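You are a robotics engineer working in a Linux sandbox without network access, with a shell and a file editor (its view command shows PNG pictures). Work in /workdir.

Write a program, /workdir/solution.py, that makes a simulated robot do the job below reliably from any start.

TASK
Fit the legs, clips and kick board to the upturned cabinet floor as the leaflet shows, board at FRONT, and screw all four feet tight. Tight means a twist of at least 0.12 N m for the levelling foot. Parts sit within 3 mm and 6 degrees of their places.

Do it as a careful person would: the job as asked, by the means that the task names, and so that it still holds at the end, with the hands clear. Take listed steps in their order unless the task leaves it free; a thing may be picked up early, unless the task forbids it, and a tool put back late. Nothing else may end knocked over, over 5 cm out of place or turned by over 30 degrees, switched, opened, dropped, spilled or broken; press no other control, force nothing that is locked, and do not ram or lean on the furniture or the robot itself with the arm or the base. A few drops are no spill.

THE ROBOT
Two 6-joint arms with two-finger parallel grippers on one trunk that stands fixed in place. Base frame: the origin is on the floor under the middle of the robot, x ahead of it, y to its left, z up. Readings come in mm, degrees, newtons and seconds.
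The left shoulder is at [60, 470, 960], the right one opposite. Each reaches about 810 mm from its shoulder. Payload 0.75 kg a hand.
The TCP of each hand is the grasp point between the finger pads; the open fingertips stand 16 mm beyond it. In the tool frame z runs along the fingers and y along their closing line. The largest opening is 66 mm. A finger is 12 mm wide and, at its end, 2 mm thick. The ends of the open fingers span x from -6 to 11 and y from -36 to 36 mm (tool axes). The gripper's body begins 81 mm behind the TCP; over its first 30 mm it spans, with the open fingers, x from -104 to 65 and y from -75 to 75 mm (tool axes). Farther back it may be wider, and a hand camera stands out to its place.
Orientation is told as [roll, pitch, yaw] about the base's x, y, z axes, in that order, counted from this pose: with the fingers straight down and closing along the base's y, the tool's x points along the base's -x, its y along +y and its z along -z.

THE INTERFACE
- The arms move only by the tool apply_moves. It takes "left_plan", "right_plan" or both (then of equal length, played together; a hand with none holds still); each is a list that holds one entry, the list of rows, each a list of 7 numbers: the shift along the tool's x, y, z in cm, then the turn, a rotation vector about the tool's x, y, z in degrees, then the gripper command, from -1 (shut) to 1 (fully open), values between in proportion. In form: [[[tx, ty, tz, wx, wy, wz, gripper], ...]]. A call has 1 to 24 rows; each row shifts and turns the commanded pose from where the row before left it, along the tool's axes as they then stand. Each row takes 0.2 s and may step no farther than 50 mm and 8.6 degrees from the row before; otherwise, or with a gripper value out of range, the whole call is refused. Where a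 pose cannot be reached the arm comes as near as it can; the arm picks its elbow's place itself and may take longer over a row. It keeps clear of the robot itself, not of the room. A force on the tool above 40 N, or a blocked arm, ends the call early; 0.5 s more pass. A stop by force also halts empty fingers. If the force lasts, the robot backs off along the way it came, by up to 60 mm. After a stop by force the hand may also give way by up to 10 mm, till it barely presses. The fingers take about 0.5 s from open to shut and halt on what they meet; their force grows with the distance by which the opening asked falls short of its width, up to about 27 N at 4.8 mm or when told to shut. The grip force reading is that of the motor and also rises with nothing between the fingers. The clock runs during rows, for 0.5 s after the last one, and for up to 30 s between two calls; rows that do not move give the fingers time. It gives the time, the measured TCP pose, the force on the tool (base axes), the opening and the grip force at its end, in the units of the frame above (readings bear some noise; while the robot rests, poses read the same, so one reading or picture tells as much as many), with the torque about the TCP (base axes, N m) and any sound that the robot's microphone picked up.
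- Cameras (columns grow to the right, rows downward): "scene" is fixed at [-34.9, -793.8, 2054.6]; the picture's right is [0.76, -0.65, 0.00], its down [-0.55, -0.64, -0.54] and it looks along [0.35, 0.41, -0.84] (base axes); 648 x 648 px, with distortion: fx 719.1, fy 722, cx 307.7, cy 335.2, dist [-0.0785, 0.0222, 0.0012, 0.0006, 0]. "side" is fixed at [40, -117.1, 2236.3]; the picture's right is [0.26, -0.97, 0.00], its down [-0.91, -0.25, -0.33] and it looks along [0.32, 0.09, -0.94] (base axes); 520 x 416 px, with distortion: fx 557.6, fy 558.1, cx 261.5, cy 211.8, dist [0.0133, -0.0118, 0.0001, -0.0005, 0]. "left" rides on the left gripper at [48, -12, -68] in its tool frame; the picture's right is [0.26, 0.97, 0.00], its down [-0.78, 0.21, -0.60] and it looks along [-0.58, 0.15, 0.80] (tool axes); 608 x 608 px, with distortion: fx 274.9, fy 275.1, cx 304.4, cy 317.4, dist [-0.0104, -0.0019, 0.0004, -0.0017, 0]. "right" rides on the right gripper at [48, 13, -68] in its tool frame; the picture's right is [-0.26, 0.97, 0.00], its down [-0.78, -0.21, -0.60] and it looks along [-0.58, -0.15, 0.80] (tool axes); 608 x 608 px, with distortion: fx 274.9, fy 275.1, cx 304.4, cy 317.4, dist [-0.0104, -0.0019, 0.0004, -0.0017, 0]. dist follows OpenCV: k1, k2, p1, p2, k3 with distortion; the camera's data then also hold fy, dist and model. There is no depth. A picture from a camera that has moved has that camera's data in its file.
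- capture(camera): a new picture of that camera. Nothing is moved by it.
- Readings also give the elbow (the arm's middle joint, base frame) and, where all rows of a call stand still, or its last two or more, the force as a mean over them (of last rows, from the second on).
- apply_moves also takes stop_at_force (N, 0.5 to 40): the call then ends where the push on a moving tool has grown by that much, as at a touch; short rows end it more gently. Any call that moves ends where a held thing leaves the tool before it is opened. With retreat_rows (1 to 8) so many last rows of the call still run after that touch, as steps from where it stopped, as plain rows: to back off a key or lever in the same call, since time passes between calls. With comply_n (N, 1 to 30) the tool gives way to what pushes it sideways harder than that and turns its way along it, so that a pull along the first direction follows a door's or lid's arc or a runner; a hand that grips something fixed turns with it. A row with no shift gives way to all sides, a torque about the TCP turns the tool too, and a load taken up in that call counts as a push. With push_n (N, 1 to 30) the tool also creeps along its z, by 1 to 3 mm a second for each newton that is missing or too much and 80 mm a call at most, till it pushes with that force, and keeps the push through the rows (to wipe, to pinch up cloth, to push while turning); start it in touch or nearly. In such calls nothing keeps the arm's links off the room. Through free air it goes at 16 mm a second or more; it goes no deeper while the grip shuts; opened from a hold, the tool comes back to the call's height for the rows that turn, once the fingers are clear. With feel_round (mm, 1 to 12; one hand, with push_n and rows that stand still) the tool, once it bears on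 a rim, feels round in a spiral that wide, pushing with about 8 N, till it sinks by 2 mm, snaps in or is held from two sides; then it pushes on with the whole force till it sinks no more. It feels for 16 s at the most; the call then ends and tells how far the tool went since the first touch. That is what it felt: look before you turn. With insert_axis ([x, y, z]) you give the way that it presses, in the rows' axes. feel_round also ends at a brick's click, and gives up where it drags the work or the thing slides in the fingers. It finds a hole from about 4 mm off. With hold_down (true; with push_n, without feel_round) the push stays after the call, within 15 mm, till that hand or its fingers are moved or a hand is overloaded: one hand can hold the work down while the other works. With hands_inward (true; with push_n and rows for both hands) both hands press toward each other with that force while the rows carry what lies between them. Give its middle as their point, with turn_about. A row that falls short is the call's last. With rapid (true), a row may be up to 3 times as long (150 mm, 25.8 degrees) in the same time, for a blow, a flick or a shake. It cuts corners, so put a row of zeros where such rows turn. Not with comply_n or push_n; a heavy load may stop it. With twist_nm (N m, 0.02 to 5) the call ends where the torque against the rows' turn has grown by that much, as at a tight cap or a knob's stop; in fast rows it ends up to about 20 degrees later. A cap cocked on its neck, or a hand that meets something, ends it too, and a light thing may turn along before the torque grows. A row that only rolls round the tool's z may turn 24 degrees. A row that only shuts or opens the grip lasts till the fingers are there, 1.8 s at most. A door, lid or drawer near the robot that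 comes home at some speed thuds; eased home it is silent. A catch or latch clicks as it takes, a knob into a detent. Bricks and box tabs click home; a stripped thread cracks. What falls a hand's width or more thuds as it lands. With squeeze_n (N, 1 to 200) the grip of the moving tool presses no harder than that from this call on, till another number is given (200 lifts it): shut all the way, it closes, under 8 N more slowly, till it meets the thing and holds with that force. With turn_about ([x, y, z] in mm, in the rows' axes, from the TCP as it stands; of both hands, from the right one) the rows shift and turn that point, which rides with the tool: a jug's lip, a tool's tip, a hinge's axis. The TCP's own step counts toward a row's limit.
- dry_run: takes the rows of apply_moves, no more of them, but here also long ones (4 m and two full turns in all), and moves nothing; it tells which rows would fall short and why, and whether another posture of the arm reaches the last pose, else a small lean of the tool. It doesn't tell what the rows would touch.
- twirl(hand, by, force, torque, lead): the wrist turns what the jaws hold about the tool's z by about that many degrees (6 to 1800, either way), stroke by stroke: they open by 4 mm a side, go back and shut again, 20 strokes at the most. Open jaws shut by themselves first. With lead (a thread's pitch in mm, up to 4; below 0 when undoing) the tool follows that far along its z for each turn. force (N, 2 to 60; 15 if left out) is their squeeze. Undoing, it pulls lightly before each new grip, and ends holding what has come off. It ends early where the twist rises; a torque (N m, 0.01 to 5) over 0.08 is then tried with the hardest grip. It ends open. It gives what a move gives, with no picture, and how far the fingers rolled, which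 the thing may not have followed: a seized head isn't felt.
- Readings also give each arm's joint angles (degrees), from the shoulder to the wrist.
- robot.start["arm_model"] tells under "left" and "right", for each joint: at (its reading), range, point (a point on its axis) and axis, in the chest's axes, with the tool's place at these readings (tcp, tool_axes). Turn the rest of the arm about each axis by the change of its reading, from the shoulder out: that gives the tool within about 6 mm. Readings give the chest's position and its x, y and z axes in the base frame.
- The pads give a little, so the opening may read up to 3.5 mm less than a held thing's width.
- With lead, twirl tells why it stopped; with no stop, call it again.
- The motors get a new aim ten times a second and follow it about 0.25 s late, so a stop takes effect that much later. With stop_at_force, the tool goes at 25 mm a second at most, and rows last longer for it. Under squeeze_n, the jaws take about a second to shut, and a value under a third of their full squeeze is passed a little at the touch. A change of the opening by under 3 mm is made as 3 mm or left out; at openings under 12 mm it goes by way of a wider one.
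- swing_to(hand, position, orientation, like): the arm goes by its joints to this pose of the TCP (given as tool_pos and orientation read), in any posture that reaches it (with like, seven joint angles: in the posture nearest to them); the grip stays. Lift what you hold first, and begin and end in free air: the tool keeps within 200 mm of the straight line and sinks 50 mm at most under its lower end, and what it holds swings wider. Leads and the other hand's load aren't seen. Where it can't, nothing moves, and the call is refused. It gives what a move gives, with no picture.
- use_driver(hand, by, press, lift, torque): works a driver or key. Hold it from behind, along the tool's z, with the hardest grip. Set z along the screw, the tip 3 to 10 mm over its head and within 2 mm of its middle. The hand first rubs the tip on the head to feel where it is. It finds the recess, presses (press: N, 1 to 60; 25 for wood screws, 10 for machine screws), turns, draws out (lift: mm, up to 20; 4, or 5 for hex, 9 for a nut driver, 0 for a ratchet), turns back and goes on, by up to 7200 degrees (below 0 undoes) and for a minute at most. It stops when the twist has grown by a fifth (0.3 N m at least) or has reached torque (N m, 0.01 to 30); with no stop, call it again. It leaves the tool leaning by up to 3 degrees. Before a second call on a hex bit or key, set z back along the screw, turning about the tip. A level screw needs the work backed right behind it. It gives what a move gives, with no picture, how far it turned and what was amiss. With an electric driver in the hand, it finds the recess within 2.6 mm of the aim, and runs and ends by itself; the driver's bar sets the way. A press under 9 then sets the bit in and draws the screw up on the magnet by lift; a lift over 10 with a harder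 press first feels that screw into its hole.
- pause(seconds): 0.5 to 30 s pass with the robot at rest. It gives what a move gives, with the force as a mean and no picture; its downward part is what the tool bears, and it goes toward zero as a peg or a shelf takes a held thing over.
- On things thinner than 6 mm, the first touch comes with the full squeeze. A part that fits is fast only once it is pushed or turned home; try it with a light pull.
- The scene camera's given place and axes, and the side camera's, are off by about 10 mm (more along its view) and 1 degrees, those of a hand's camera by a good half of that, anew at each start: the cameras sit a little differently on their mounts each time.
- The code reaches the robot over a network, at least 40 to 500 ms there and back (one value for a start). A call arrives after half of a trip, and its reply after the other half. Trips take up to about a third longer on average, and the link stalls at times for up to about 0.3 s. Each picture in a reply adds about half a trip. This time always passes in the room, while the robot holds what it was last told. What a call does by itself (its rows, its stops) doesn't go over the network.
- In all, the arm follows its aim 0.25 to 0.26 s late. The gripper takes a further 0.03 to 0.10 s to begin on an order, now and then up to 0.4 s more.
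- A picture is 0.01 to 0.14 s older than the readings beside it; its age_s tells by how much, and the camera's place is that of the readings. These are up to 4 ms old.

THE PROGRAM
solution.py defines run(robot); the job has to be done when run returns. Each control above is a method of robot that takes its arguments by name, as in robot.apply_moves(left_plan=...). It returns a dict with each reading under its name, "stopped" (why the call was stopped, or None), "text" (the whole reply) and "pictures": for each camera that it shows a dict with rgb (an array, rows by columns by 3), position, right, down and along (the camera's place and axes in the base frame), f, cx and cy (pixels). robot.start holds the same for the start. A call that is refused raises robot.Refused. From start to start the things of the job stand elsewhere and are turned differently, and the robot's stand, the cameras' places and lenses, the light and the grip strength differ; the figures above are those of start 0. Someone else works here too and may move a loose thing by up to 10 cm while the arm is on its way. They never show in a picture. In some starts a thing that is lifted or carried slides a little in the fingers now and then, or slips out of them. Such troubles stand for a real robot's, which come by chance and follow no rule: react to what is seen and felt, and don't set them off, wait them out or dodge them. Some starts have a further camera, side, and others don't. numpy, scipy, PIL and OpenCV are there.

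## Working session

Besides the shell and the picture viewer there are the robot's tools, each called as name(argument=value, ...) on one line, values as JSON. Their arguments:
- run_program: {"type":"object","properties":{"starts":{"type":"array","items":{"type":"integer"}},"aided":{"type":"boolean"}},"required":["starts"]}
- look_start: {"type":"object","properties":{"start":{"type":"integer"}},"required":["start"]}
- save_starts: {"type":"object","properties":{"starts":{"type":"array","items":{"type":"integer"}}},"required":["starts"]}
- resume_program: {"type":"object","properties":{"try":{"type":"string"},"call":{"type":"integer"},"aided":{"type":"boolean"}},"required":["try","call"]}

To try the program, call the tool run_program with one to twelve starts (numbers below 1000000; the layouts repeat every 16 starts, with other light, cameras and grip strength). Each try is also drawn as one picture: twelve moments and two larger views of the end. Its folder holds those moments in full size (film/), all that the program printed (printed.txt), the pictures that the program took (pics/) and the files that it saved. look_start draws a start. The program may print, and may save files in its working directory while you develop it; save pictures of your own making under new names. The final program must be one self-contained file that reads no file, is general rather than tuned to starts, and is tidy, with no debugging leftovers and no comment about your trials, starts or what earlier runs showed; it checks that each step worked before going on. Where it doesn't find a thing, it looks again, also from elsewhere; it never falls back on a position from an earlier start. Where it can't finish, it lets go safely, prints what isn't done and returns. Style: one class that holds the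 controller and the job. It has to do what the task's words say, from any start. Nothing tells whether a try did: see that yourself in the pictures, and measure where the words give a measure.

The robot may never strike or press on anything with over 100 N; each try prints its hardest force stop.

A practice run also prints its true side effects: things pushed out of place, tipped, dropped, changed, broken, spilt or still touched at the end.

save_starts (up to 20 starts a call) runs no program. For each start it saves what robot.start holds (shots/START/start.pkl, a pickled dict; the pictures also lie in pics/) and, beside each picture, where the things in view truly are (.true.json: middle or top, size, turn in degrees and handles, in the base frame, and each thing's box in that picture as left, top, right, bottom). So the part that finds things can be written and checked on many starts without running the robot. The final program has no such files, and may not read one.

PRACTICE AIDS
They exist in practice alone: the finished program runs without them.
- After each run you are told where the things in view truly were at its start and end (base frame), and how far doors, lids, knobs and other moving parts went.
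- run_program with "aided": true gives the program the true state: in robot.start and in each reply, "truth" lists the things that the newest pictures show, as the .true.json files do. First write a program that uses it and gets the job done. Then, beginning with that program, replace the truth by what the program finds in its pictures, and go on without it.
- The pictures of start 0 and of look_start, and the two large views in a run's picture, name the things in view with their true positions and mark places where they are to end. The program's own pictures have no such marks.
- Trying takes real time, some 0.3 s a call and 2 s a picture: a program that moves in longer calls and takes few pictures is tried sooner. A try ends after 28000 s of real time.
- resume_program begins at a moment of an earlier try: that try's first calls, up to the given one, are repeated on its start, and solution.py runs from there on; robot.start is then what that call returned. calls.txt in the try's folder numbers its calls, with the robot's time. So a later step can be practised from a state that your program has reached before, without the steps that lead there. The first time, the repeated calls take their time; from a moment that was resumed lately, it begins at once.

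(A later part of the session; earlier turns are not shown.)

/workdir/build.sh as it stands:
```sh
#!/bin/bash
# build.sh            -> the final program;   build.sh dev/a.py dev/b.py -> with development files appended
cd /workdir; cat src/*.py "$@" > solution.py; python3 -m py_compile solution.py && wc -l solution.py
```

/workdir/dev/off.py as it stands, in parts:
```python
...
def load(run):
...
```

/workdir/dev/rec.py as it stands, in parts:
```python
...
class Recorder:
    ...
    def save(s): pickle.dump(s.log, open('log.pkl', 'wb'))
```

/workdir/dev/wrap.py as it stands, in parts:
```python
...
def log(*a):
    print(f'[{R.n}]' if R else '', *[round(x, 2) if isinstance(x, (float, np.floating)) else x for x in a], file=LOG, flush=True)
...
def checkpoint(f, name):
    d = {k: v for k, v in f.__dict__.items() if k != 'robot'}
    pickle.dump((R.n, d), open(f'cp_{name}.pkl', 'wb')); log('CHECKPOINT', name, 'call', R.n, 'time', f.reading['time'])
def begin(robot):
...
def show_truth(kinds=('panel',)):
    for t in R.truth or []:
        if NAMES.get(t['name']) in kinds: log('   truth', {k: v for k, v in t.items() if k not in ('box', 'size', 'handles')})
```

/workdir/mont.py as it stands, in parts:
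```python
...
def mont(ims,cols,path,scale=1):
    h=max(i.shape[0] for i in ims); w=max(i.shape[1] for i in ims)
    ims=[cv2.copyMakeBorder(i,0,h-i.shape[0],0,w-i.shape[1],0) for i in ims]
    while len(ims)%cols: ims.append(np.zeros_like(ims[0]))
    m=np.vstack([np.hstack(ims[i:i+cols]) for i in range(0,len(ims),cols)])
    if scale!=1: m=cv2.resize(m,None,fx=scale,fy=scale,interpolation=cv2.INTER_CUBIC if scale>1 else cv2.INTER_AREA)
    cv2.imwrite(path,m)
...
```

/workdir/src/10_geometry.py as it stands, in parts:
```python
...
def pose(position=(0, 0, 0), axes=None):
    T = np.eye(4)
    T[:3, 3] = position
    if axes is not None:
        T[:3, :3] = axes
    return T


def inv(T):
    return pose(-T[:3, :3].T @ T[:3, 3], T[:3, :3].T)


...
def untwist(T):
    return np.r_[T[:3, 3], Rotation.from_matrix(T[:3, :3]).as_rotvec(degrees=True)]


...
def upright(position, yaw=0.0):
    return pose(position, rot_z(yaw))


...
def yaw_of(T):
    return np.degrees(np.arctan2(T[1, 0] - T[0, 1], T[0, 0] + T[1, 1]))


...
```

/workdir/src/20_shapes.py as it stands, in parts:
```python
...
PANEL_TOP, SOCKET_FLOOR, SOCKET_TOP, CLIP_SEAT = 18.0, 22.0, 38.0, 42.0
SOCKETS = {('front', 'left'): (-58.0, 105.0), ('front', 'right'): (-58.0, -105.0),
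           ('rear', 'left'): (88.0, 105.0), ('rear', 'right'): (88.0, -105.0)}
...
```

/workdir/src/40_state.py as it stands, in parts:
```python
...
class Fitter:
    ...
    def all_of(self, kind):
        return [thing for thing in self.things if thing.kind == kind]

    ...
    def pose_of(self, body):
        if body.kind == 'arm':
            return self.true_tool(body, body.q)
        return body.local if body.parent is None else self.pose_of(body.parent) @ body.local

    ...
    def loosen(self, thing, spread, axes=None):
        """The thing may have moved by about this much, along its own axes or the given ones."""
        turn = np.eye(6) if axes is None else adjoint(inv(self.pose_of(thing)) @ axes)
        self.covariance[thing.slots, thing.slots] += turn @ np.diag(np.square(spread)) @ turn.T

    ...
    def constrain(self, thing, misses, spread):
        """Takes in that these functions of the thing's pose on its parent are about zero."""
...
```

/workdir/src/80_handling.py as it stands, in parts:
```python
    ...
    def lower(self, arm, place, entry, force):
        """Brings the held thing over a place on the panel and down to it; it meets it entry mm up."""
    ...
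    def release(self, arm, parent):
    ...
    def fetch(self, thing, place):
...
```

```bash
cd /workdir; ls runs/008_start0; cut -c1-220 runs/008_start0/debug.txt; cat runs/008_start0/printed.txt
```

```text
calls.txt
cp_held0.pkl
cp_held1.pkl
cp_leg0.pkl
cp_leg1.pkl
cp_surveyed.pkl
debug.txt
film
film.png
fit_0012_0.jpg
fit_0012_1.jpg
fit_0012_2.jpg
fit_0022_0.jpg
fit_0022_1.jpg
fit_0022_2.jpg
fit_0025_0.jpg
fit_0029_0.jpg
fit_0034_0.jpg
fit_0036_0.jpg
fit_0038_0.jpg
fit_0045_0.jpg
fit_0048_0.jpg
fit_0050_0.jpg
fit_0052_0.jpg
fit_0056_0.jpg
fit_0058_0.jpg
fit_0060_0.jpg
fit_0066_0.jpg
fit_0069_0.jpg
log.pkl
pics
printed.txt
solution.py
[0] things ['panel', 'board', 'rest', 'leg', 'leg', 'leg', 'leg', 'foot', 'foot', 'foot', 'foot', 'clip', 'clip']
[12] mount left [-1.27 -6.2   0.6   0.37  0.17 -0.48] 0.93
[12]   fit left p0:0.93/364 b1:0.88/253 r2:0.67/85 l3:1.00/50 c11:0.87/181 MISSED []
[12]   fit left p0:0.91/202 b1:0.77/98 r2:0.84/55 c11:0.90/164 c12:0.80/155 MISSED []
[12]   fit left p0:0.95/234 b1:0.48/139 r2:0.82/132 c11:0.93/175 c12:0.85/172 MISSED []
[22] mount right [ 2.11  3.19  0.52 -0.07  0.08 -0.19] 0.89
[22]   fit right p0:0.91/459 b1:1.00/43 l3:1.00/53 l4:1.00/66 l5:0.94/81 l6:1.00/99 f7:0.91/43 f9:1.00/78 MISSED []
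[22]   fit right p0:0.91/170 l3:1.00/74 l4:1.00/54 l5:1.00/51 l6:1.00/73 f7:0.98/57 f8:1.00/57 f9:1.00/83 f10:1.00/86 MISSED []
[22]   fit right p0:0.95/402 l4:1.00/47 l5:1.00/55 l6:0.97/65 f7:0.90/51 f8:0.86/56 f9:1.00/65 f10:0.89/70 MISSED []
[23] CHECKPOINT surveyed call 23 time 36.1
[23] plan leg right 2.23 True 35.0
[25]   fit right p0:0.85/473 l3:0.94/98 l4:0.88/93 l5:0.95/59 l6:0.67/36 MISSED []
[25]    settle [ 7.66 -2.18  1.21]
[26]    settle [ 3.93 -3.98  0.7 ]
[27]    settle [1.31 1.36 0.11]
[29]   fit right p0:0.79/173 l3:0.80/118 l4:0.98/48 MISSED []
[29]    settle [1.74 3.24 0.54]
[30]    settle [ 1.84 -1.74  0.45]
[31]    settle [0.74 1.2  0.26]
[32]    width 30.6 27.2
[34]   fit right l3:0.68/94 l4:0.94/83 MISSED []
[34] CHECKPOINT held0 call 34 time 51.3
[36]   fit right p0:0.90/212 l3:0.53/104 f9:0.68/77 MISSED []
[38]   fit right p0:0.78/199 l3:0.73/82 f9:0.65/72 MISSED []
[38]    settle [ 2.05 -6.84  1.53]
[39]    settle [ 1.49 -2.19  0.44]
[40]    settle [ 0.74 -1.67  0.18]
[41]    settle [ 1.5  -1.67  0.46]
[42]    settle [0.36 0.44 0.17]
[43]    pressed [0.74 0.04 0.32] [17.5, 9.6, 18.0] [-0.03, 0.47, -0.04]
[45]   fit right p0:0.93/150 l3:0.74/76 f9:0.71/72 MISSED []
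[45]    seat [-0.4  -0.52  1.37 -0.82  1.28 -0.29]
[45]    truth {'name': 'cabinet floor panel', 'centre': [559.0, -24.0, 769.0], 'yaw': -92.0, 'tilt': 0, 'foot_top_z': [750.0, 788.0]}
[45]    truth {'name': 'cabinet leg', 'centre': [644.0, -132.0, 816.0], 'yaw': -92.0, 'tilt': 0, 'foot_top_z': [773.0, 859.0]}
[45]    truth {'name': 'cabinet leg', 'centre': [414.0, -253.0, 793.0], 'yaw': -71.0, 'tilt': 0, 'foot_top_z': [750.0, 836.0]}
[45]    truth {'name': 'cabinet leg', 'centre': [506.0, -218.0, 793.0], 'yaw': -86.0, 'tilt': 0, 'foot_top_z': [750.0, 836.0]}
[45]    truth {'name': 'cabinet leg', 'centre': [500.0, -291.0, 793.0], 'yaw': -103.0, 'tilt': 0, 'foot_top_z': [750.0, 836.0]}
[48]   fit right p0:0.96/168 l3:0.64/75 f9:0.70/73 MISSED []
[48]    released [  87.82 -105.32   21.89   -0.24    0.44   -0.28]
[48]    truth {'name': 'cabinet floor panel', 'centre': [559.0, -24.0, 769.0], 'yaw': -92.0, 'tilt': 0, 'foot_top_z': [750.0, 788.0]}
[48]    truth {'name': 'cabinet leg', 'centre': [644.0, -132.0, 815.0], 'yaw': -92.0, 'tilt': 0, 'foot_top_z': [772.0, 858.0]}
[48]    truth {'name': 'cabinet leg', 'centre': [414.0, -253.0, 793.0], 'yaw': -71.0, 'tilt': 0, 'foot_top_z': [750.0, 836.0]}
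[48]    truth {'name': 'cabinet leg', 'centre': [506.0, -218.0, 793.0], 'yaw': -86.0, 'tilt': 0, 'foot_top_z': [750.0, 836.0]}
[48]    truth {'name': 'cabinet leg', 'centre': [500.0, -291.0, 793.0], 'yaw': -103.0, 'tilt': 0, 'foot_top_z': [750.0, 836.0]}
[48] CHECKPOINT leg0 call 48 time 71.2
[48] plan leg right 2.28 True 35.0
[50]   fit right p0:0.91/350 b1:1.00/31 l3:0.68/97 l4:0.91/91 l5:0.69/75 l6:0.92/96 f7:1.00/44 f8:0.75/55 f10:0.94/67 MISSED []
[50]    settle [0.75 1.06 0.23]
[52]   fit right p0:0.84/178 b1:1.00/36 l3:0.53/38 l4:0.70/89 l5:0.41/41 l6:0.88/50 MISSED []
[52]    settle [0.45 4.37 0.43]
[53]    settle [0.88 0.6  0.23]
[54]    width 30.4 26.6
[56]   fit right p0:0.77/62 l4:0.75/84 l6:0.80/65 f8:0.63/49 MISSED []
[56] CHECKPOINT held1 call 56 time 83.3
[58]   fit right p0:0.91/253 r2:0.60/62 l4:0.71/92 l5:0.82/56 f7:0.82/117 f9:0.94/70 f10:0.76/80 MISSED []
[60]   fit right p0:0.88/247 r2:0.49/39 l4:0.73/94 l5:0.82/40 f7:0.78/119 f9:0.92/65 f10:0.72/71 MISSED []
[60]    settle [1.1  1.62 0.96]
[61]    settle [0.98 0.05 0.25]
[62]    settle [1.34 0.54 0.13]
[63]    settle [ 0.62 -1.8   0.18]
[64]    pressed [ 1.63 -0.19  0.44] [13.4, 13.7, 29.8] [0.06, 0.16, -0.07]
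[66]   fit right p0:0.96/165 l4:0.77/66 l5:0.86/36 f7:0.76/100 f10:0.72/46 MISSED []
[66]    seat [-1.09 -0.65  0.36 -0.68  1.66  0.61]
[66]    truth {'name': 'cabinet floor panel', 'centre': [559.0, -24.0, 769.0], 'yaw': -92.0, 'tilt': 0, 'foot_top_z': [750.0, 788.0]}
[66]    truth {'name': 'cabinet leg', 'centre': [644.0, -132.0, 815.0], 'yaw': -92.0, 'tilt': 0, 'foot_top_z': [772.0, 858.0]}
[66]    truth {'name': 'cabinet leg', 'centre': [497.0, -127.0, 815.0], 'yaw': -92.0, 'tilt': 1, 'foot_top_z': [772.0, 858.0]}
[66]    truth {'name': 'cabinet leg', 'centre': [506.0, -218.0, 793.0], 'yaw': -86.0, 'tilt': 0, 'foot_top_z': [750.0, 836.0]}
[66]    truth {'name': 'cabinet leg', 'centre': [500.0, -291.0, 793.0], 'yaw': -103.0, 'tilt': 0, 'foot_top_z': [750.0, 836.0]}
[69]   fit right p0:0.83/266 r2:0.72/32 l3:0.56/54 l4:0.68/73 l5:0.83/42 f7:0.78/106 f9:0.93/71 f10:0.74/66 MISSED []
[69]    released [ -58.44 -105.37   18.92   -0.25    0.72    0.63]
[69]    truth {'name': 'cabinet floor panel', 'centre': [559.0, -24.0, 769.0], 'yaw': -92.0, 'tilt': 0, 'foot_top_z': [750.0, 788.0]}
[69]    truth {'name': 'cabinet leg', 'centre': [644.0, -132.0, 815.0], 'yaw': -92.0, 'tilt': 0, 'foot_top_z': [772.0, 858.0]}
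[69]    truth {'name': 'cabinet leg', 'centre': [498.0, -127.0, 815.0], 'yaw': -92.0, 'tilt': 0, 'foot_top_z': [772.0, 858.0]}
[69]    truth {'name': 'cabinet leg', 'centre': [506.0, -218.0, 793.0], 'yaw': -86.0, 'tilt': 0, 'foot_top_z': [750.0, 836.0]}
[69]    truth {'name': 'cabinet leg', 'centre': [500.0, -291.0, 793.0], 'yaw': -103.0, 'tilt': 0, 'foot_top_z': [750.0, 836.0]}
[69] CHECKPOINT leg1 call 69 time 103.3
```

```bash
cd /workdir; cat > fits.py <<'E'
import sys,glob,cv2
from mont import mont
d=sys.argv[1]; cols=int(sys.argv[2]); sc=float(sys.argv[3]); ims=[]
for n in sys.argv[4:]:
    for p in sorted(glob.glob(f'{d}/fit_{int(n):04d}_*.jpg')): ims.append(cv2.imread(p))
mont(ims,cols,'v/a.png',sc)
E
python3 fits.py runs/008_start0 3 0.72 29 34 38 45 60 69; sed -n '40,48p' runs/008_start0/calls.txt | cut -c1-200; python3 - <<'E'
import pickle
L=pickle.load(open('/workdir/runs/008_start0/log.pkl','rb')); print(L[43]['reply']['text'][:1500])
E
```

```text
40 61.1 s apply_moves
41 62.3 s apply_moves
42 63.5 s apply_moves
43 66.2 s apply_moves
44 67.6 s apply_moves
45 67.8 s capture
46 69.6 s apply_moves
47 71.2 s apply_moves
48 71.3 s capture
time: 66.2
left_tool_pos: [258.8, 452.6, 1038.0]
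left_orientation: [1.4, 0.6, -0.9]
left_force: [0.6, 0.7, -0.2]
left_mean force: [-0.17, 0.68, -0.44]
left_ft_torque: [0.01, -0.07, -0.02]
left_width: 66.0
left_grasp_force: 0.1
left_joint angles: [6.3, -29.8, 0.0, 122.1, -1.3, 88.4, 5.3]
left_elbow: [-36.9, 481.1, 1249.8]
right_tool_pos: [645.1, -132.6, 819.5]
right_orientation: [-1.2, -36.2, 28.1]
right_force: [17.5, 9.6, 18.0]
right_mean force: [15.67, 8.99, 18.05]
right_ft_torque: [-0.03, 0.47, -0.04]
right_width: 30.6
right_grasp_force: 26.8
right_joint angles: [30.8, 54.0, 0.0, 56.9, -5.1, 33.1, 6.4]
right_elbow: [299.0, -327.9, 1088.1]
right joints allow a turn about the tool's z of: [170.0, -180.0]
chest position: [-0.3, 0.0, 960.2]
chest axes: [[1.0, 0.0, 0.0003], [0.0, 1.0, -0.0001], [-0.0003, 0.0001, 1.0]]
```

View /workdir/v/a.png

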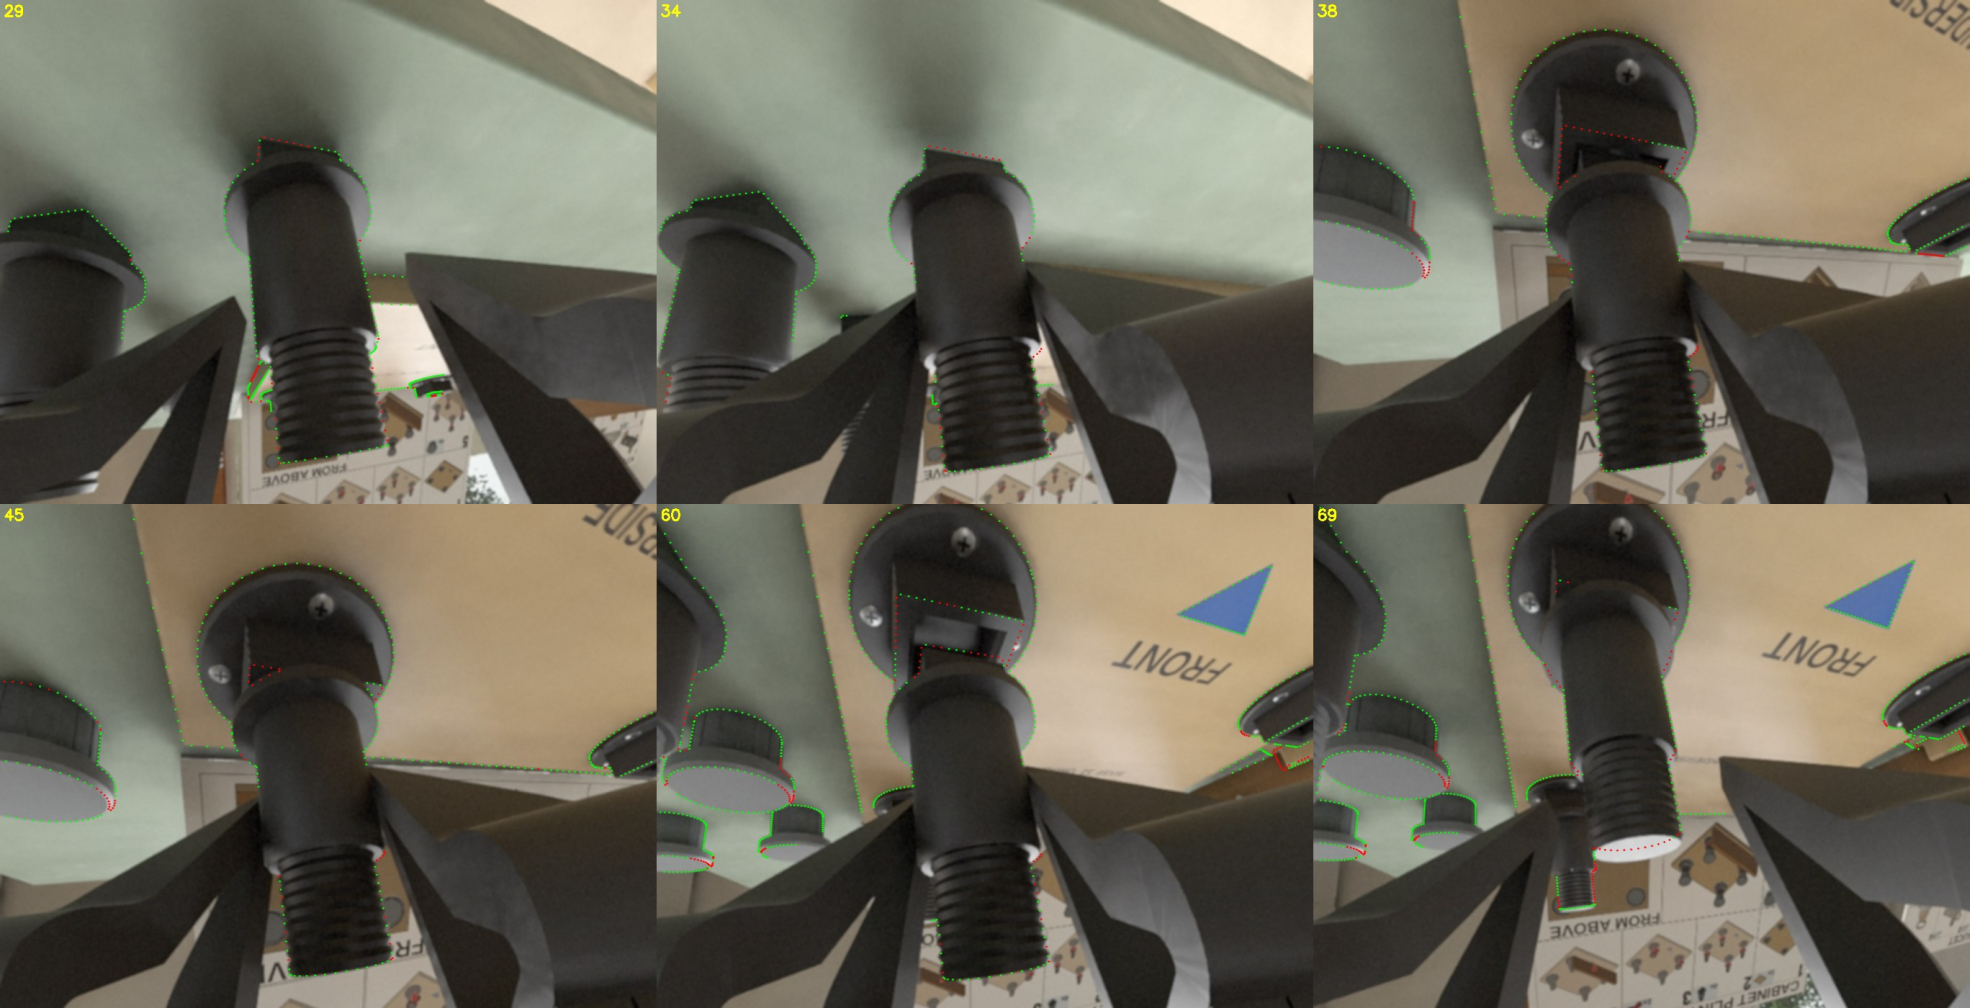

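```bash
cd /workdir; echo /workdir/runs/008_start0/cp_leg1.pkl > resume.txt; cat > dev/x3.py <<'E'

def run(robot):
    f = begin(robot)
    try:
        near = lambda kind: min([t for t in f.all_of(kind) if not t.fitted], key=lambda t: np.linalg.norm(f.pose_of(t)[:2, 3] - (300, 0)))
        def fix(th, place):
            turn = round(yaw_of(th.local) / 90) * 90 if th.kind == 'leg' else 0
            f.constrain(th, lambda T: untwist(inv(place @ upright((0, 0, 0), turn)) @ T), (0.3, 0.3, 0.1, 0.3, 0.3, 1 if th.kind == 'leg' else 20))
            th.fitted = True
        for th in f.all_of('leg'):
            if th.fitted: f.loosen(th, (1, 1, 3, 1, 1, 1)); fix(th, pose((*min(SOCKETS.values(), key=lambda s: np.linalg.norm(th.local[:2, 3] - s)), SOCKET_FLOOR)))
        for k, s in enumerate([('rear', 'left'), ('front', 'left')]):
            th = near('leg'); place = pose((*SOCKETS[s], SOCKET_FLOOR))
            arm = f.fetch(th, place); f.lower(arm, place, 16, 10); f.release(arm, f.panel); fix(th, place); checkpoint(f, f'leg{k+2}')
        show_truth(('panel', 'leg'))
        for k, s in enumerate([('front', 'right'), ('front', 'left')]):
            th = near('clip'); place = pose((*SOCKETS[s], CLIP_SEAT))
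            arm = f.fetch(th, place); f.lower(arm, place, 66, 5); show_truth(('clip',)); f.release(arm, f.panel); th.fitted = True; show_truth(('clip',)); checkpoint(f, f'clip{k}')
        th = near('board'); place = pose((-104, 0, PANEL_TOP))
        arm = f.fetch(th, place); checkpoint(f, 'heldboard'); show_truth(('board',)); f.lower(arm, place, 10, 5); show_truth(('board', 'clip')); f.release(arm, f.panel); th.fitted = True; show_truth(('board', 'clip')); checkpoint(f, 'board')
    except Exception: log(traceback.format_exc())
    finally: R.save()
E
./build.sh dev/rec.py dev/wrap.py dev/x3.py
```

```text
1189 solution.py
```

resume_program(try="008_start0", call=69, aided=true)

```text
start 0: the program ran to its end; ended at 433 s after 193 calls; force stops 1, the hardest at 46 N; side effects: none; picture: runs/009_start0/film.png
truly, at the start (base frame, mm): cabinet floor panel middle [559.0, -24.0, 769.0], turned -92.0 degrees; cabinet leg middle [375.0, -182.0, 793.0], turned -89.0 degrees; cabinet leg middle [414.0, -253.0, 793.0], turned -71.0 degrees; cabinet leg middle [506.0, -218.0, 793.0], turned -86.0 degrees; cabinet leg middle [500.0, -291.0, 793.0], turned -103.0 degrees; kick board clip middle [498.0, 341.0, 757.0], turned -118.0 degrees; kick board clip middle [617.0, 315.0, 757.0], turned -62.0 degrees; oak kick board middle [499.0, 194.0, 804.0], turned 165.0 degrees; levelling foot middle [588.0, -225.0, 768.0], turned -110.0 degrees; levelling foot middle [593.0, -304.0, 768.0], turned -95.0 degrees; levelling foot middle [694.0, -227.0, 768.0], turned -84.0 degrees; levelling foot middle [702.0, -318.0, 768.0], turned -82.0 degrees; board rest middle [501.0, 201.0, 763.0], turned 165.0 degrees
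truly, at the end (base frame, mm): cabinet floor panel middle [559.0, -24.0, 769.0], turned -92.0 degrees; cabinet leg middle [644.0, -132.0, 815.0], turned -92.0 degrees; cabinet leg middle [497.0, -127.0, 815.0], turned -92.0 degrees; cabinet leg middle [608.0, 148.0, 769.0], turned 113.0 degrees; cabinet leg middle [505.0, 83.0, 815.0], turned -92.0 degrees; kick board clip middle [485.0, -127.0, 799.0], turned -89.0 degrees; kick board clip middle [555.0, 325.0, 757.0], turned -67.0 degrees; oak kick board middle [452.0, -22.0, 814.0], turned -91.0 degrees; levelling foot middle [588.0, -225.0, 768.0], turned -110.0 degrees; levelling foot middle [593.0, -304.0, 768.0], turned -95.0 degrees; levelling foot middle [694.0, -227.0, 768.0], turned -84.0 degrees; levelling foot middle [702.0, -318.0, 768.0], turned -82.0 degrees; board rest middle [501.0, 204.0, 763.0], turned 166.0 degrees; bearing ring middle [430.0, 425.0, 754.0], turned -90.0 degrees; bearing ring middle [430.0, 510.0, 754.0], turned -90.0 degrees; plinth leaflet middle [810.0, 31.0, 883.0], turned -90.0 degrees
!! [203] stopped: stopped in row 14 (left hand): the force on the tool passed its limit at 46 N (the readings are from after the stop); the commanded pose is now the measured one
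```

```bash
cd /workdir; grep -v '  fit \|settle' runs/009_start0/debug.txt | cut -c1-170 | sed "s/'name': //; s/'foot_top_z.*//"; grep 'MISSED \[.[a-z]' runs/009_start0/debug.txt | cut -c1-160
```

```text
[69] resumed 103.3 103.5
[69] plan leg right 12.07 False 30.0
[79]    width 29.2 26.9
[91]    pressed [ 1.64 -2.81  0.5 ] [-1.2, -0.4, -6.5] [0.25, -0.35, 0.05]
[93]    seat [-1.4  -1.3  -2.61 -0.17 -0.11  0.21]
[96]    released [-47.12  13.13  16.86   0.37  -0.65   0.27]
[96] plan leg left 3.19 True 40.0
[104]    width 30.0 26.7
[115]    pressed [ 3.19 16.84  1.57] [-4.0, 1.3, 25.4] [-0.24, -0.38, 0.09]
[117]    seat [-2.07  2.49 15.9   1.87  3.28 -0.04]
[120]    released [ 85.96 107.47  37.89   1.87   3.29  -0.06]
[120] CHECKPOINT leg2 call 120 time 184.7
[120] plan leg right 2.62 True 45.0
[129]    width 30.1 27.3
[139]    pressed [ 1.54 -0.26  0.5 ] [14.5, 18.4, 17.8] [0.26, 0.03, -0.06]
[141]    seat [-1.42 -1.26  1.26 -4.36  4.24 -0.68]
[144]    released [-59.75 103.31  22.41  -2.4    2.4   -0.67]
[144] CHECKPOINT leg3 call 144 time 227.7
[144]    truth {'cabinet floor panel', 'centre': [559.0, -24.0, 769.0], 'yaw': -92.0, 'tilt': 0, 
[144]    truth {'cabinet leg', 'centre': [644.0, -132.0, 815.0], 'yaw': -92.0, 'tilt': 0, 
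[144]    truth {'cabinet leg', 'centre': [498.0, -127.0, 815.0], 'yaw': -92.0, 'tilt': 0, 
[144]    truth {'cabinet leg', 'centre': [606.0, 145.0, 771.0], 'yaw': -174.0, 'tilt': 102, 
[144]    truth {'cabinet leg', 'centre': [504.0, 83.0, 815.0], 'yaw': -92.0, 'tilt': 0, 
[144] plan clip left 27.79 False 5.0
[151]    width 38.9 27.2
[159]    pressed [0.77 0.09 0.31] [13.1, -14.7, 8.4] [0.17, 0.21, 0.05]
[161]    seat [ 0.79 -0.14  0.58  0.03 -0.33  0.04]
[164]    released [-104.16   59.69   18.61    0.09    0.01   -0.32]
[164] plan clip right 8.45 True 20.0
[174]    width 39.8 27.0
[182]    pressed [ 1.3  -0.01  0.7 ] [10.0, 6.5, 15.7] [-0.07, 0.42, -0.01]
[184]    seat [ 0.92  0.17  0.16  0.21 -0.78  0.2 ]
[184]    truth {'kick board clip', 'centre': [487.0, -126.0, 799.0], 'yaw': -92.0, 'tilt': 0, 
[184]    truth {'kick board clip', 'centre': [617.0, 315.0, 757.0], 'yaw': -62.0, 'tilt': 0, 
[187]    released [ -57.11 -104.94   42.3     0.58    0.27    0.23]
[187]    truth {'kick board clip', 'centre': [487.0, -126.0, 799.0], 'yaw': -92.0, 'tilt': 0, 
[187]    truth {'kick board clip', 'centre': [617.0, 315.0, 757.0], 'yaw': -62.0, 'tilt': 0, 
[187] CHECKPOINT clip0 call 187 time 311.1
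[187] plan clip left 7.82 True 10.0
[195]    width 0.0 21.3
[204]    pressed [14.05 67.03  5.6 ] [6.6, -5.2, 1.2] [0.1, 0.16, -0.02]
[206]    seat [ 13.28 -10.04  67.27  -3.62  -4.26  -0.  ]
[206]    truth {'kick board clip', 'centre': [487.0, -126.0, 799.0], 'yaw': -92.0, 'tilt': 0, 
[206]    truth {'kick board clip', 'centre': [555.0, 325.0, 757.0], 'yaw': -67.0, 'tilt': 0, 
[209]    released [-44.86  94.93 109.25  -3.62  -4.28   0.04]
[209]    truth {'kick board clip', 'centre': [487.0, -126.0, 799.0], 'yaw': -92.0, 'tilt': 0, 
[209]    truth {'kick board clip', 'centre': [555.0, 325.0, 757.0], 'yaw': -67.0, 'tilt': 0, 
[209] CHECKPOINT clip1 call 209 time 350.7
[209] plan board left 18.69 False 10.0
[216]    width 15.8 27.4
[229]    pressed [ 0.56 -1.7   0.25] [5.3, -5.9, 3.6] [0.52, 0.12, -0.04]
[231]    seat [-1.26  1.49 -2.24  0.81  0.28 -0.1 ]
[234]    released [-111.37   29.41   17.89   -0.32   -0.51    0.28]
[234] plan board right 3.32 True 15.0
[245]    width 15.8 27.2
[247] CHECKPOINT heldboard call 247 time 410.9
[247]    truth {'oak kick board', 'centre': [453.0, 10.0, 833.0], 'yaw': -92.0, 'tilt': 1, 
[257]    pressed [ 0.58 -3.47  0.39] [13.2, 11.1, 15.5] [-0.43, 0.31, 0.15]
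[259]    seat [-2.32  1.38 -2.29  0.92  0.54  0.48]
[259]    truth {'kick board clip', 'centre': [485.0, -127.0, 799.0], 'yaw': -88.0, 'tilt': 0, 
[259]    truth {'kick board clip', 'centre': [555.0, 325.0, 757.0], 'yaw': -67.0, 'tilt': 0, 
[259]    truth {'oak kick board', 'centre': [452.0, -23.0, 815.0], 'yaw': -91.0, 'tilt': 0, 
[262]    released [-106.37    1.84   16.39   -0.31    0.28    0.47]
[262]    truth {'kick board clip', 'centre': [485.0, -127.0, 799.0], 'yaw': -89.0, 'tilt': 0, 
[262]    truth {'kick board clip', 'centre': [555.0, 325.0, 757.0], 'yaw': -67.0, 'tilt': 0, 
[262]    truth {'oak kick board', 'centre': [452.0, -22.0, 814.0], 'yaw': -91.0, 'tilt': 0, 
[262] CHECKPOINT board call 262 time 433.0
[81]   fit right p0:0.86/110 l3:0.50/60 l5:0.61/76 f7:0.69/61 f8:0.75/59 f10:0.66/58 MISSED ['leg6']
[120]   fit left p0:0.97/164 l3:0.57/86 f9:0.78/64 MISSED ['leg5', 'foot10']
[133]   fit right p0:0.82/182 r2:0.59/140 l6:0.63/101 MISSED ['leg5']
[144]   fit right p0:0.96/138 b1:0.69/35 r2:0.69/166 l6:0.48/95 MISSED ['leg5']
[155]   fit left p0:0.94/211 r2:0.97/34 l6:0.58/43 c11:0.74/177 MISSED ['leg5']
[157]   fit left p0:0.92/207 r2:1.00/26 l6:0.71/35 c11:0.78/178 MISSED ['leg5']
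[161]   fit left p0:0.96/203 r2:1.00/20 l6:0.73/33 c11:0.76/180 MISSED ['leg5']
[164]   fit left p0:0.97/234 r2:0.92/39 l6:0.51/51 c11:0.89/188 MISSED ['leg5']
[167]   fit right p0:0.95/253 b1:0.53/60 r2:0.76/107 l6:0.49/94 c11:0.88/190 MISSED ['leg5']
[170]   fit right p0:0.87/211 r2:0.86/76 l6:0.41/103 c11:0.80/193 MISSED ['leg5']
[176]   fit right p0:0.87/156 l6:0.56/100 c11:0.73/168 MISSED ['rest2', 'leg5']
[178]   fit right p0:0.96/279 l4:0.76/29 f7:0.87/107 f9:0.95/88 f10:0.74/47 c11:0.75/161 MISSED ['leg5']
[184]   fit right p0:0.94/125 l3:0.42/26 l4:0.52/60 f7:0.73/60 c11:0.76/102 MISSED ['leg5']
[187]   fit right p0:0.96/202 l3:0.35/57 l4:0.68/71 f7:0.84/96 c11:0.75/130 MISSED ['leg5']
[190]   fit left  MISSED ['clip12']
[192]   fit left  MISSED ['clip12']
[197]   fit left  MISSED ['clip12']
[199]   fit left p0:0.97/281 b1:0.48/173 r2:0.80/122 l4:0.88/66 f7:0.94/70 f8:0.89/55 c11:0.79/131 MISSED ['clip12']
[201]   fit left p0:0.96/262 b1:0.63/169 r2:0.74/124 l4:0.91/55 f7:0.91/58 f8:0.94/52 c11:0.77/108 MISSED ['clip12']
[206]   fit left p0:0.94/275 b1:0.59/154 r2:0.77/110 l4:0.96/50 f7:0.88/111 f8:0.80/97 c11:0.80/87 MISSED ['leg6', 'clip12']
[209]   fit left p0:0.95/325 b1:0.67/162 r2:0.73/110 l3:0.65/69 c11:0.80/90 MISSED ['leg5', 'leg6', 'clip12']
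[211]   fit left p0:0.92/127 b1:0.50/202 r2:0.63/127 MISSED ['leg6']
[237]   fit right p0:0.95/164 b1:0.60/101 r2:0.77/98 l6:0.86/22 MISSED ['leg5', 'clip12']
[239]   fit right p0:0.93/68 b1:0.53/111 r2:0.71/91 l6:0.93/30 MISSED ['clip12']
[247]   fit right p0:0.98/94 b1:0.90/73 MISSED ['leg5']
[251]   fit right p0:0.98/62 b1:0.93/71 l6:0.82/22 MISSED ['clip12']
[259]   fit right p0:1.00/46 b1:0.86/56 MISSED ['clip12']
[262]   fit right p0:0.96/161 b1:0.93/82 r2:0.75/101 l6:0.90/29 MISSED ['clip12']
```

```bash
cd /workdir; sed -n '/^\[96\] plan/,/^\[120\] CHECK/p' runs/009_start0/debug.txt | cut -c1-150; python3 fits.py runs/009_start0 3 0.7 81 106 108 110 117 135 178 247 251
```

```text
[96] plan leg left 3.19 True 40.0
[99]   fit left p0:0.82/268 l3:0.55/83 l4:0.83/72 l5:0.77/100 l6:0.47/133 f7:0.89/102 f8:0.89/27 f9:0.92/48 MISSED []
[99]    settle [ 0.66 -2.54  0.42]
[101]   fit left p0:0.71/254 l3:0.95/41 l5:0.45/95 l6:1.00/36 f9:0.48/42 MISSED []
[101]    settle [0.47 3.19 0.12]
[102]    settle [ 1.42 -1.86  0.45]
[103]    settle [ 0.93 -0.61  0.19]
[104]    width 30.0 26.7
[106]   fit left p0:0.71/242 l3:0.95/20 l4:0.61/28 l5:0.69/97 l6:0.66/74 MISSED []
[108]   fit left p0:0.94/194 l3:0.69/62 l5:0.39/106 f9:0.83/60 f10:0.34/29 MISSED []
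[110]   fit left p0:0.88/203 l3:0.66/68 l5:0.42/113 f9:0.83/58 f10:0.30/20 MISSED []
[110]    settle [ 1.48 -2.13  4.83]
[111]    settle [ 1.16 -3.12  0.33]
[112]    settle [ 1.35 -2.63  0.49]
[113]    settle [ 1.25 -1.51  0.27]
[114]    settle [ 0.24 -0.6   0.13]
[115]    pressed [ 3.19 16.84  1.57] [-4.0, 1.3, 25.4] [-0.24, -0.38, 0.09]
[117]   fit left p0:0.93/176 l3:0.51/70 l5:0.38/112 f9:0.78/59 MISSED []
[117]    seat [-2.07  2.49 15.9   1.87  3.28 -0.04]
[120]   fit left p0:0.97/164 l3:0.57/86 f9:0.78/64 MISSED ['leg5', 'foot10']
[120]    released [ 85.96 107.47  37.89   1.87   3.29  -0.06]
[120] CHECKPOINT leg2 call 120 time 184.7
```

View /workdir/v/a.png

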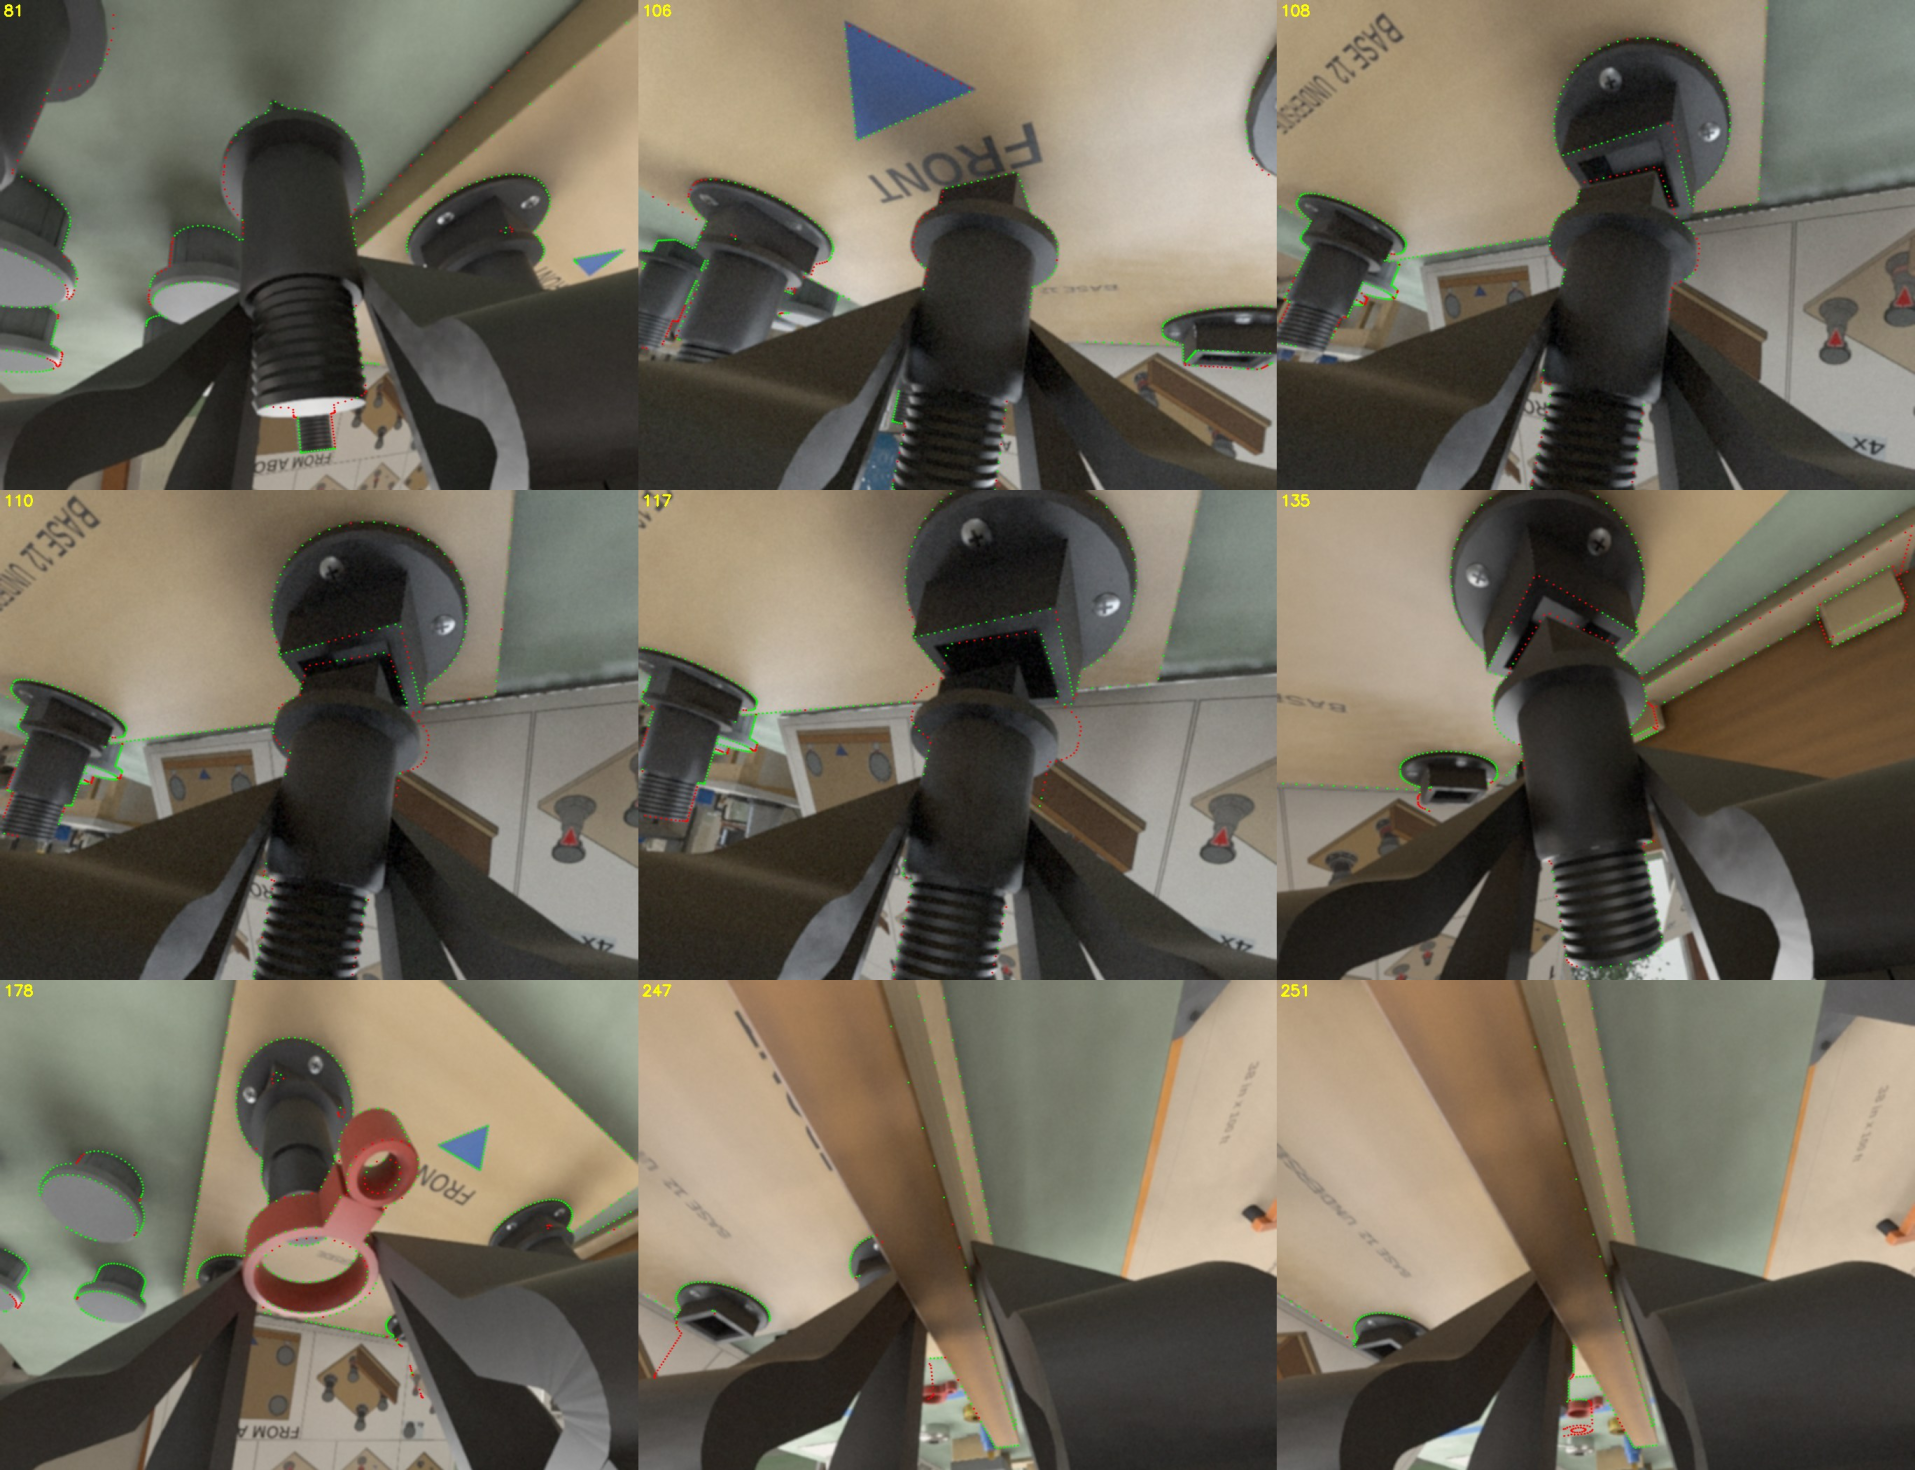

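```bash
cd /workdir; sed -n '2,/^\[96\] plan/p' runs/009_start0/debug.txt | cut -c1-150; python3 fits.py runs/009_start0 3 0.6 71 72 73 74 75 76 77 83 85 93 96; python3 - <<'E'
import pickle
L=pickle.load(open('/workdir/runs/009_start0/log.pkl','rb'))
for n,e in enumerate(L[:28]):
    r=e['reply']
    if e['name']=='capture':
        print(n+69,[ (t['centre'],t['tilt']) for t in r.get('truth',[]) if t['name']=='cabinet leg' and t['centre'][2]!=815])
    elif n: print(n+69,r['right_tool_pos'],r['right_orientation'],r['right_width'])
E
```

```text
[69] plan leg right 12.07 False 30.0
[71]   fit right p0:0.93/305 l3:0.49/99 l4:0.92/25 l5:0.91/99 l6:0.89/27 f7:0.84/108 f8:0.70/69 f9:1.00/29 f10:0.80/98 MISSED []
[71]    settle [0.58 0.09 0.31]
[73]   fit right p0:0.88/110 l3:0.51/65 l5:0.66/107 l6:0.65/26 f7:0.64/59 f8:0.70/60 MISSED []
[73]    settle [ 1.64 10.95  1.2 ]
[74]    settle [ 4.6  10.41  1.98]
[75]    settle [ 5.23 10.82  2.05]
[76]    settle [ 5.42 10.33  2.32]
[77]    settle [ 6.03 10.25  2.29]
[79]    width 29.2 26.9
[81]   fit right p0:0.86/110 l3:0.50/60 l5:0.61/76 f7:0.69/61 f8:0.75/59 f10:0.66/58 MISSED ['leg6']
[83]   fit right p0:0.91/173 r2:1.00/20 l5:0.60/80 MISSED []
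[85]   fit right p0:0.85/168 r2:1.00/20 l5:0.59/80 MISSED []
[85]    settle [ 3.34 -8.55  0.48]
[86]    settle [ 2.96 -6.18  0.98]
[87]    settle [ 1.1  -1.94  0.35]
[88]    settle [ 1.67 -3.56  0.36]
[89]    settle [1.26 1.06 0.13]
[91]    pressed [ 1.64 -2.81  0.5 ] [-1.2, -0.4, -6.5] [0.25, -0.35, 0.05]
[93]   fit right p0:0.90/166 l5:0.56/79 MISSED []
[93]    seat [-1.4  -1.3  -2.61 -0.17 -0.11  0.21]
[96]   fit right p0:0.84/309 b1:1.00/49 r2:1.00/34 l3:0.90/20 l5:0.88/92 MISSED []
[96]    released [-47.12  13.13  16.86   0.37  -0.65   0.27]
[96] plan leg left 3.19 True 40.0
70 [507.9, -217.0, 861.3] [0.0, -28.8, 45.0] 54.4
71 [([506.0, -218.0, 793.0], 0), ([500.0, -291.0, 793.0], 0)]
72 [509.5, -216.7, 807.5] [-0.7, -29.7, 45.7] 54.4
73 [([506.0, -218.0, 793.0], 0), ([501.0, -291.0, 793.0], 2)]
74 [512.0, -215.5, 807.4] [-1.1, -30.2, 46.7] 54.4
75 [512.2, -214.1, 807.8] [-0.9, -30.4, 46.7] 54.4
76 [512.4, -214.1, 807.3] [-1.2, -30.3, 47.2] 54.4
77 [513.1, -214.2, 807.2] [-1.3, -30.3, 47.1] 54.4
78 [513.6, -214.4, 807.0] [-1.5, -30.4, 47.4] 54.4
79 [514.0, -213.7, 807.5] [-1.4, -30.6, 47.3] 29.2
80 [513.9, -213.3, 820.4] [-1.4, -30.7, 47.5] 29.2
81 [([509.0, -220.0, 806.0], 1), ([504.0, -292.0, 793.0], 0)]
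82 [518.0, -6.3, 824.6] [-3.5, -26.8, 40.7] 29.2
83 [([509.0, -10.0, 812.0], 3), ([504.0, -292.0, 793.0], 0)]
84 [520.5, -4.6, 824.8] [-3.6, -25.8, 40.5] 29.2
85 [([511.0, -8.0, 812.0], 4), ([504.0, -292.0, 793.0], 0)]
86 [522.4, -6.1, 827.2] [-3.8, -24.4, 40.4] 29.2
87 [522.4, -2.9, 831.4] [-3.4, -25.2, 40.1] 29.2
88 [523.1, -4.9, 829.8] [-3.7, -25.1, 40.3] 29.2
89 [522.3, -3.8, 834.4] [-3.5, -25.3, 40.5] 29.2
90 [521.9, -5.0, 824.8] [-3.6, -24.4, 40.1] 29.2
91 [522.4, -4.5, 824.6] [-3.8, -25.0, 40.7] 29.2
92 [522.2, -4.8, 824.5] [-3.8, -25.0, 40.7] 29.2
93 [([513.0, -9.0, 812.0], 4), ([504.0, -292.0, 793.0], 0)]
94 [522.1, -4.7, 824.1] [-3.8, -25.1, 40.8] 54.1
95 [521.2, -5.2, 852.5] [-3.7, -24.9, 40.6] 54.1
96 [([512.0, -10.0, 811.0], 0), ([504.0, -292.0, 793.0], 0)]
```

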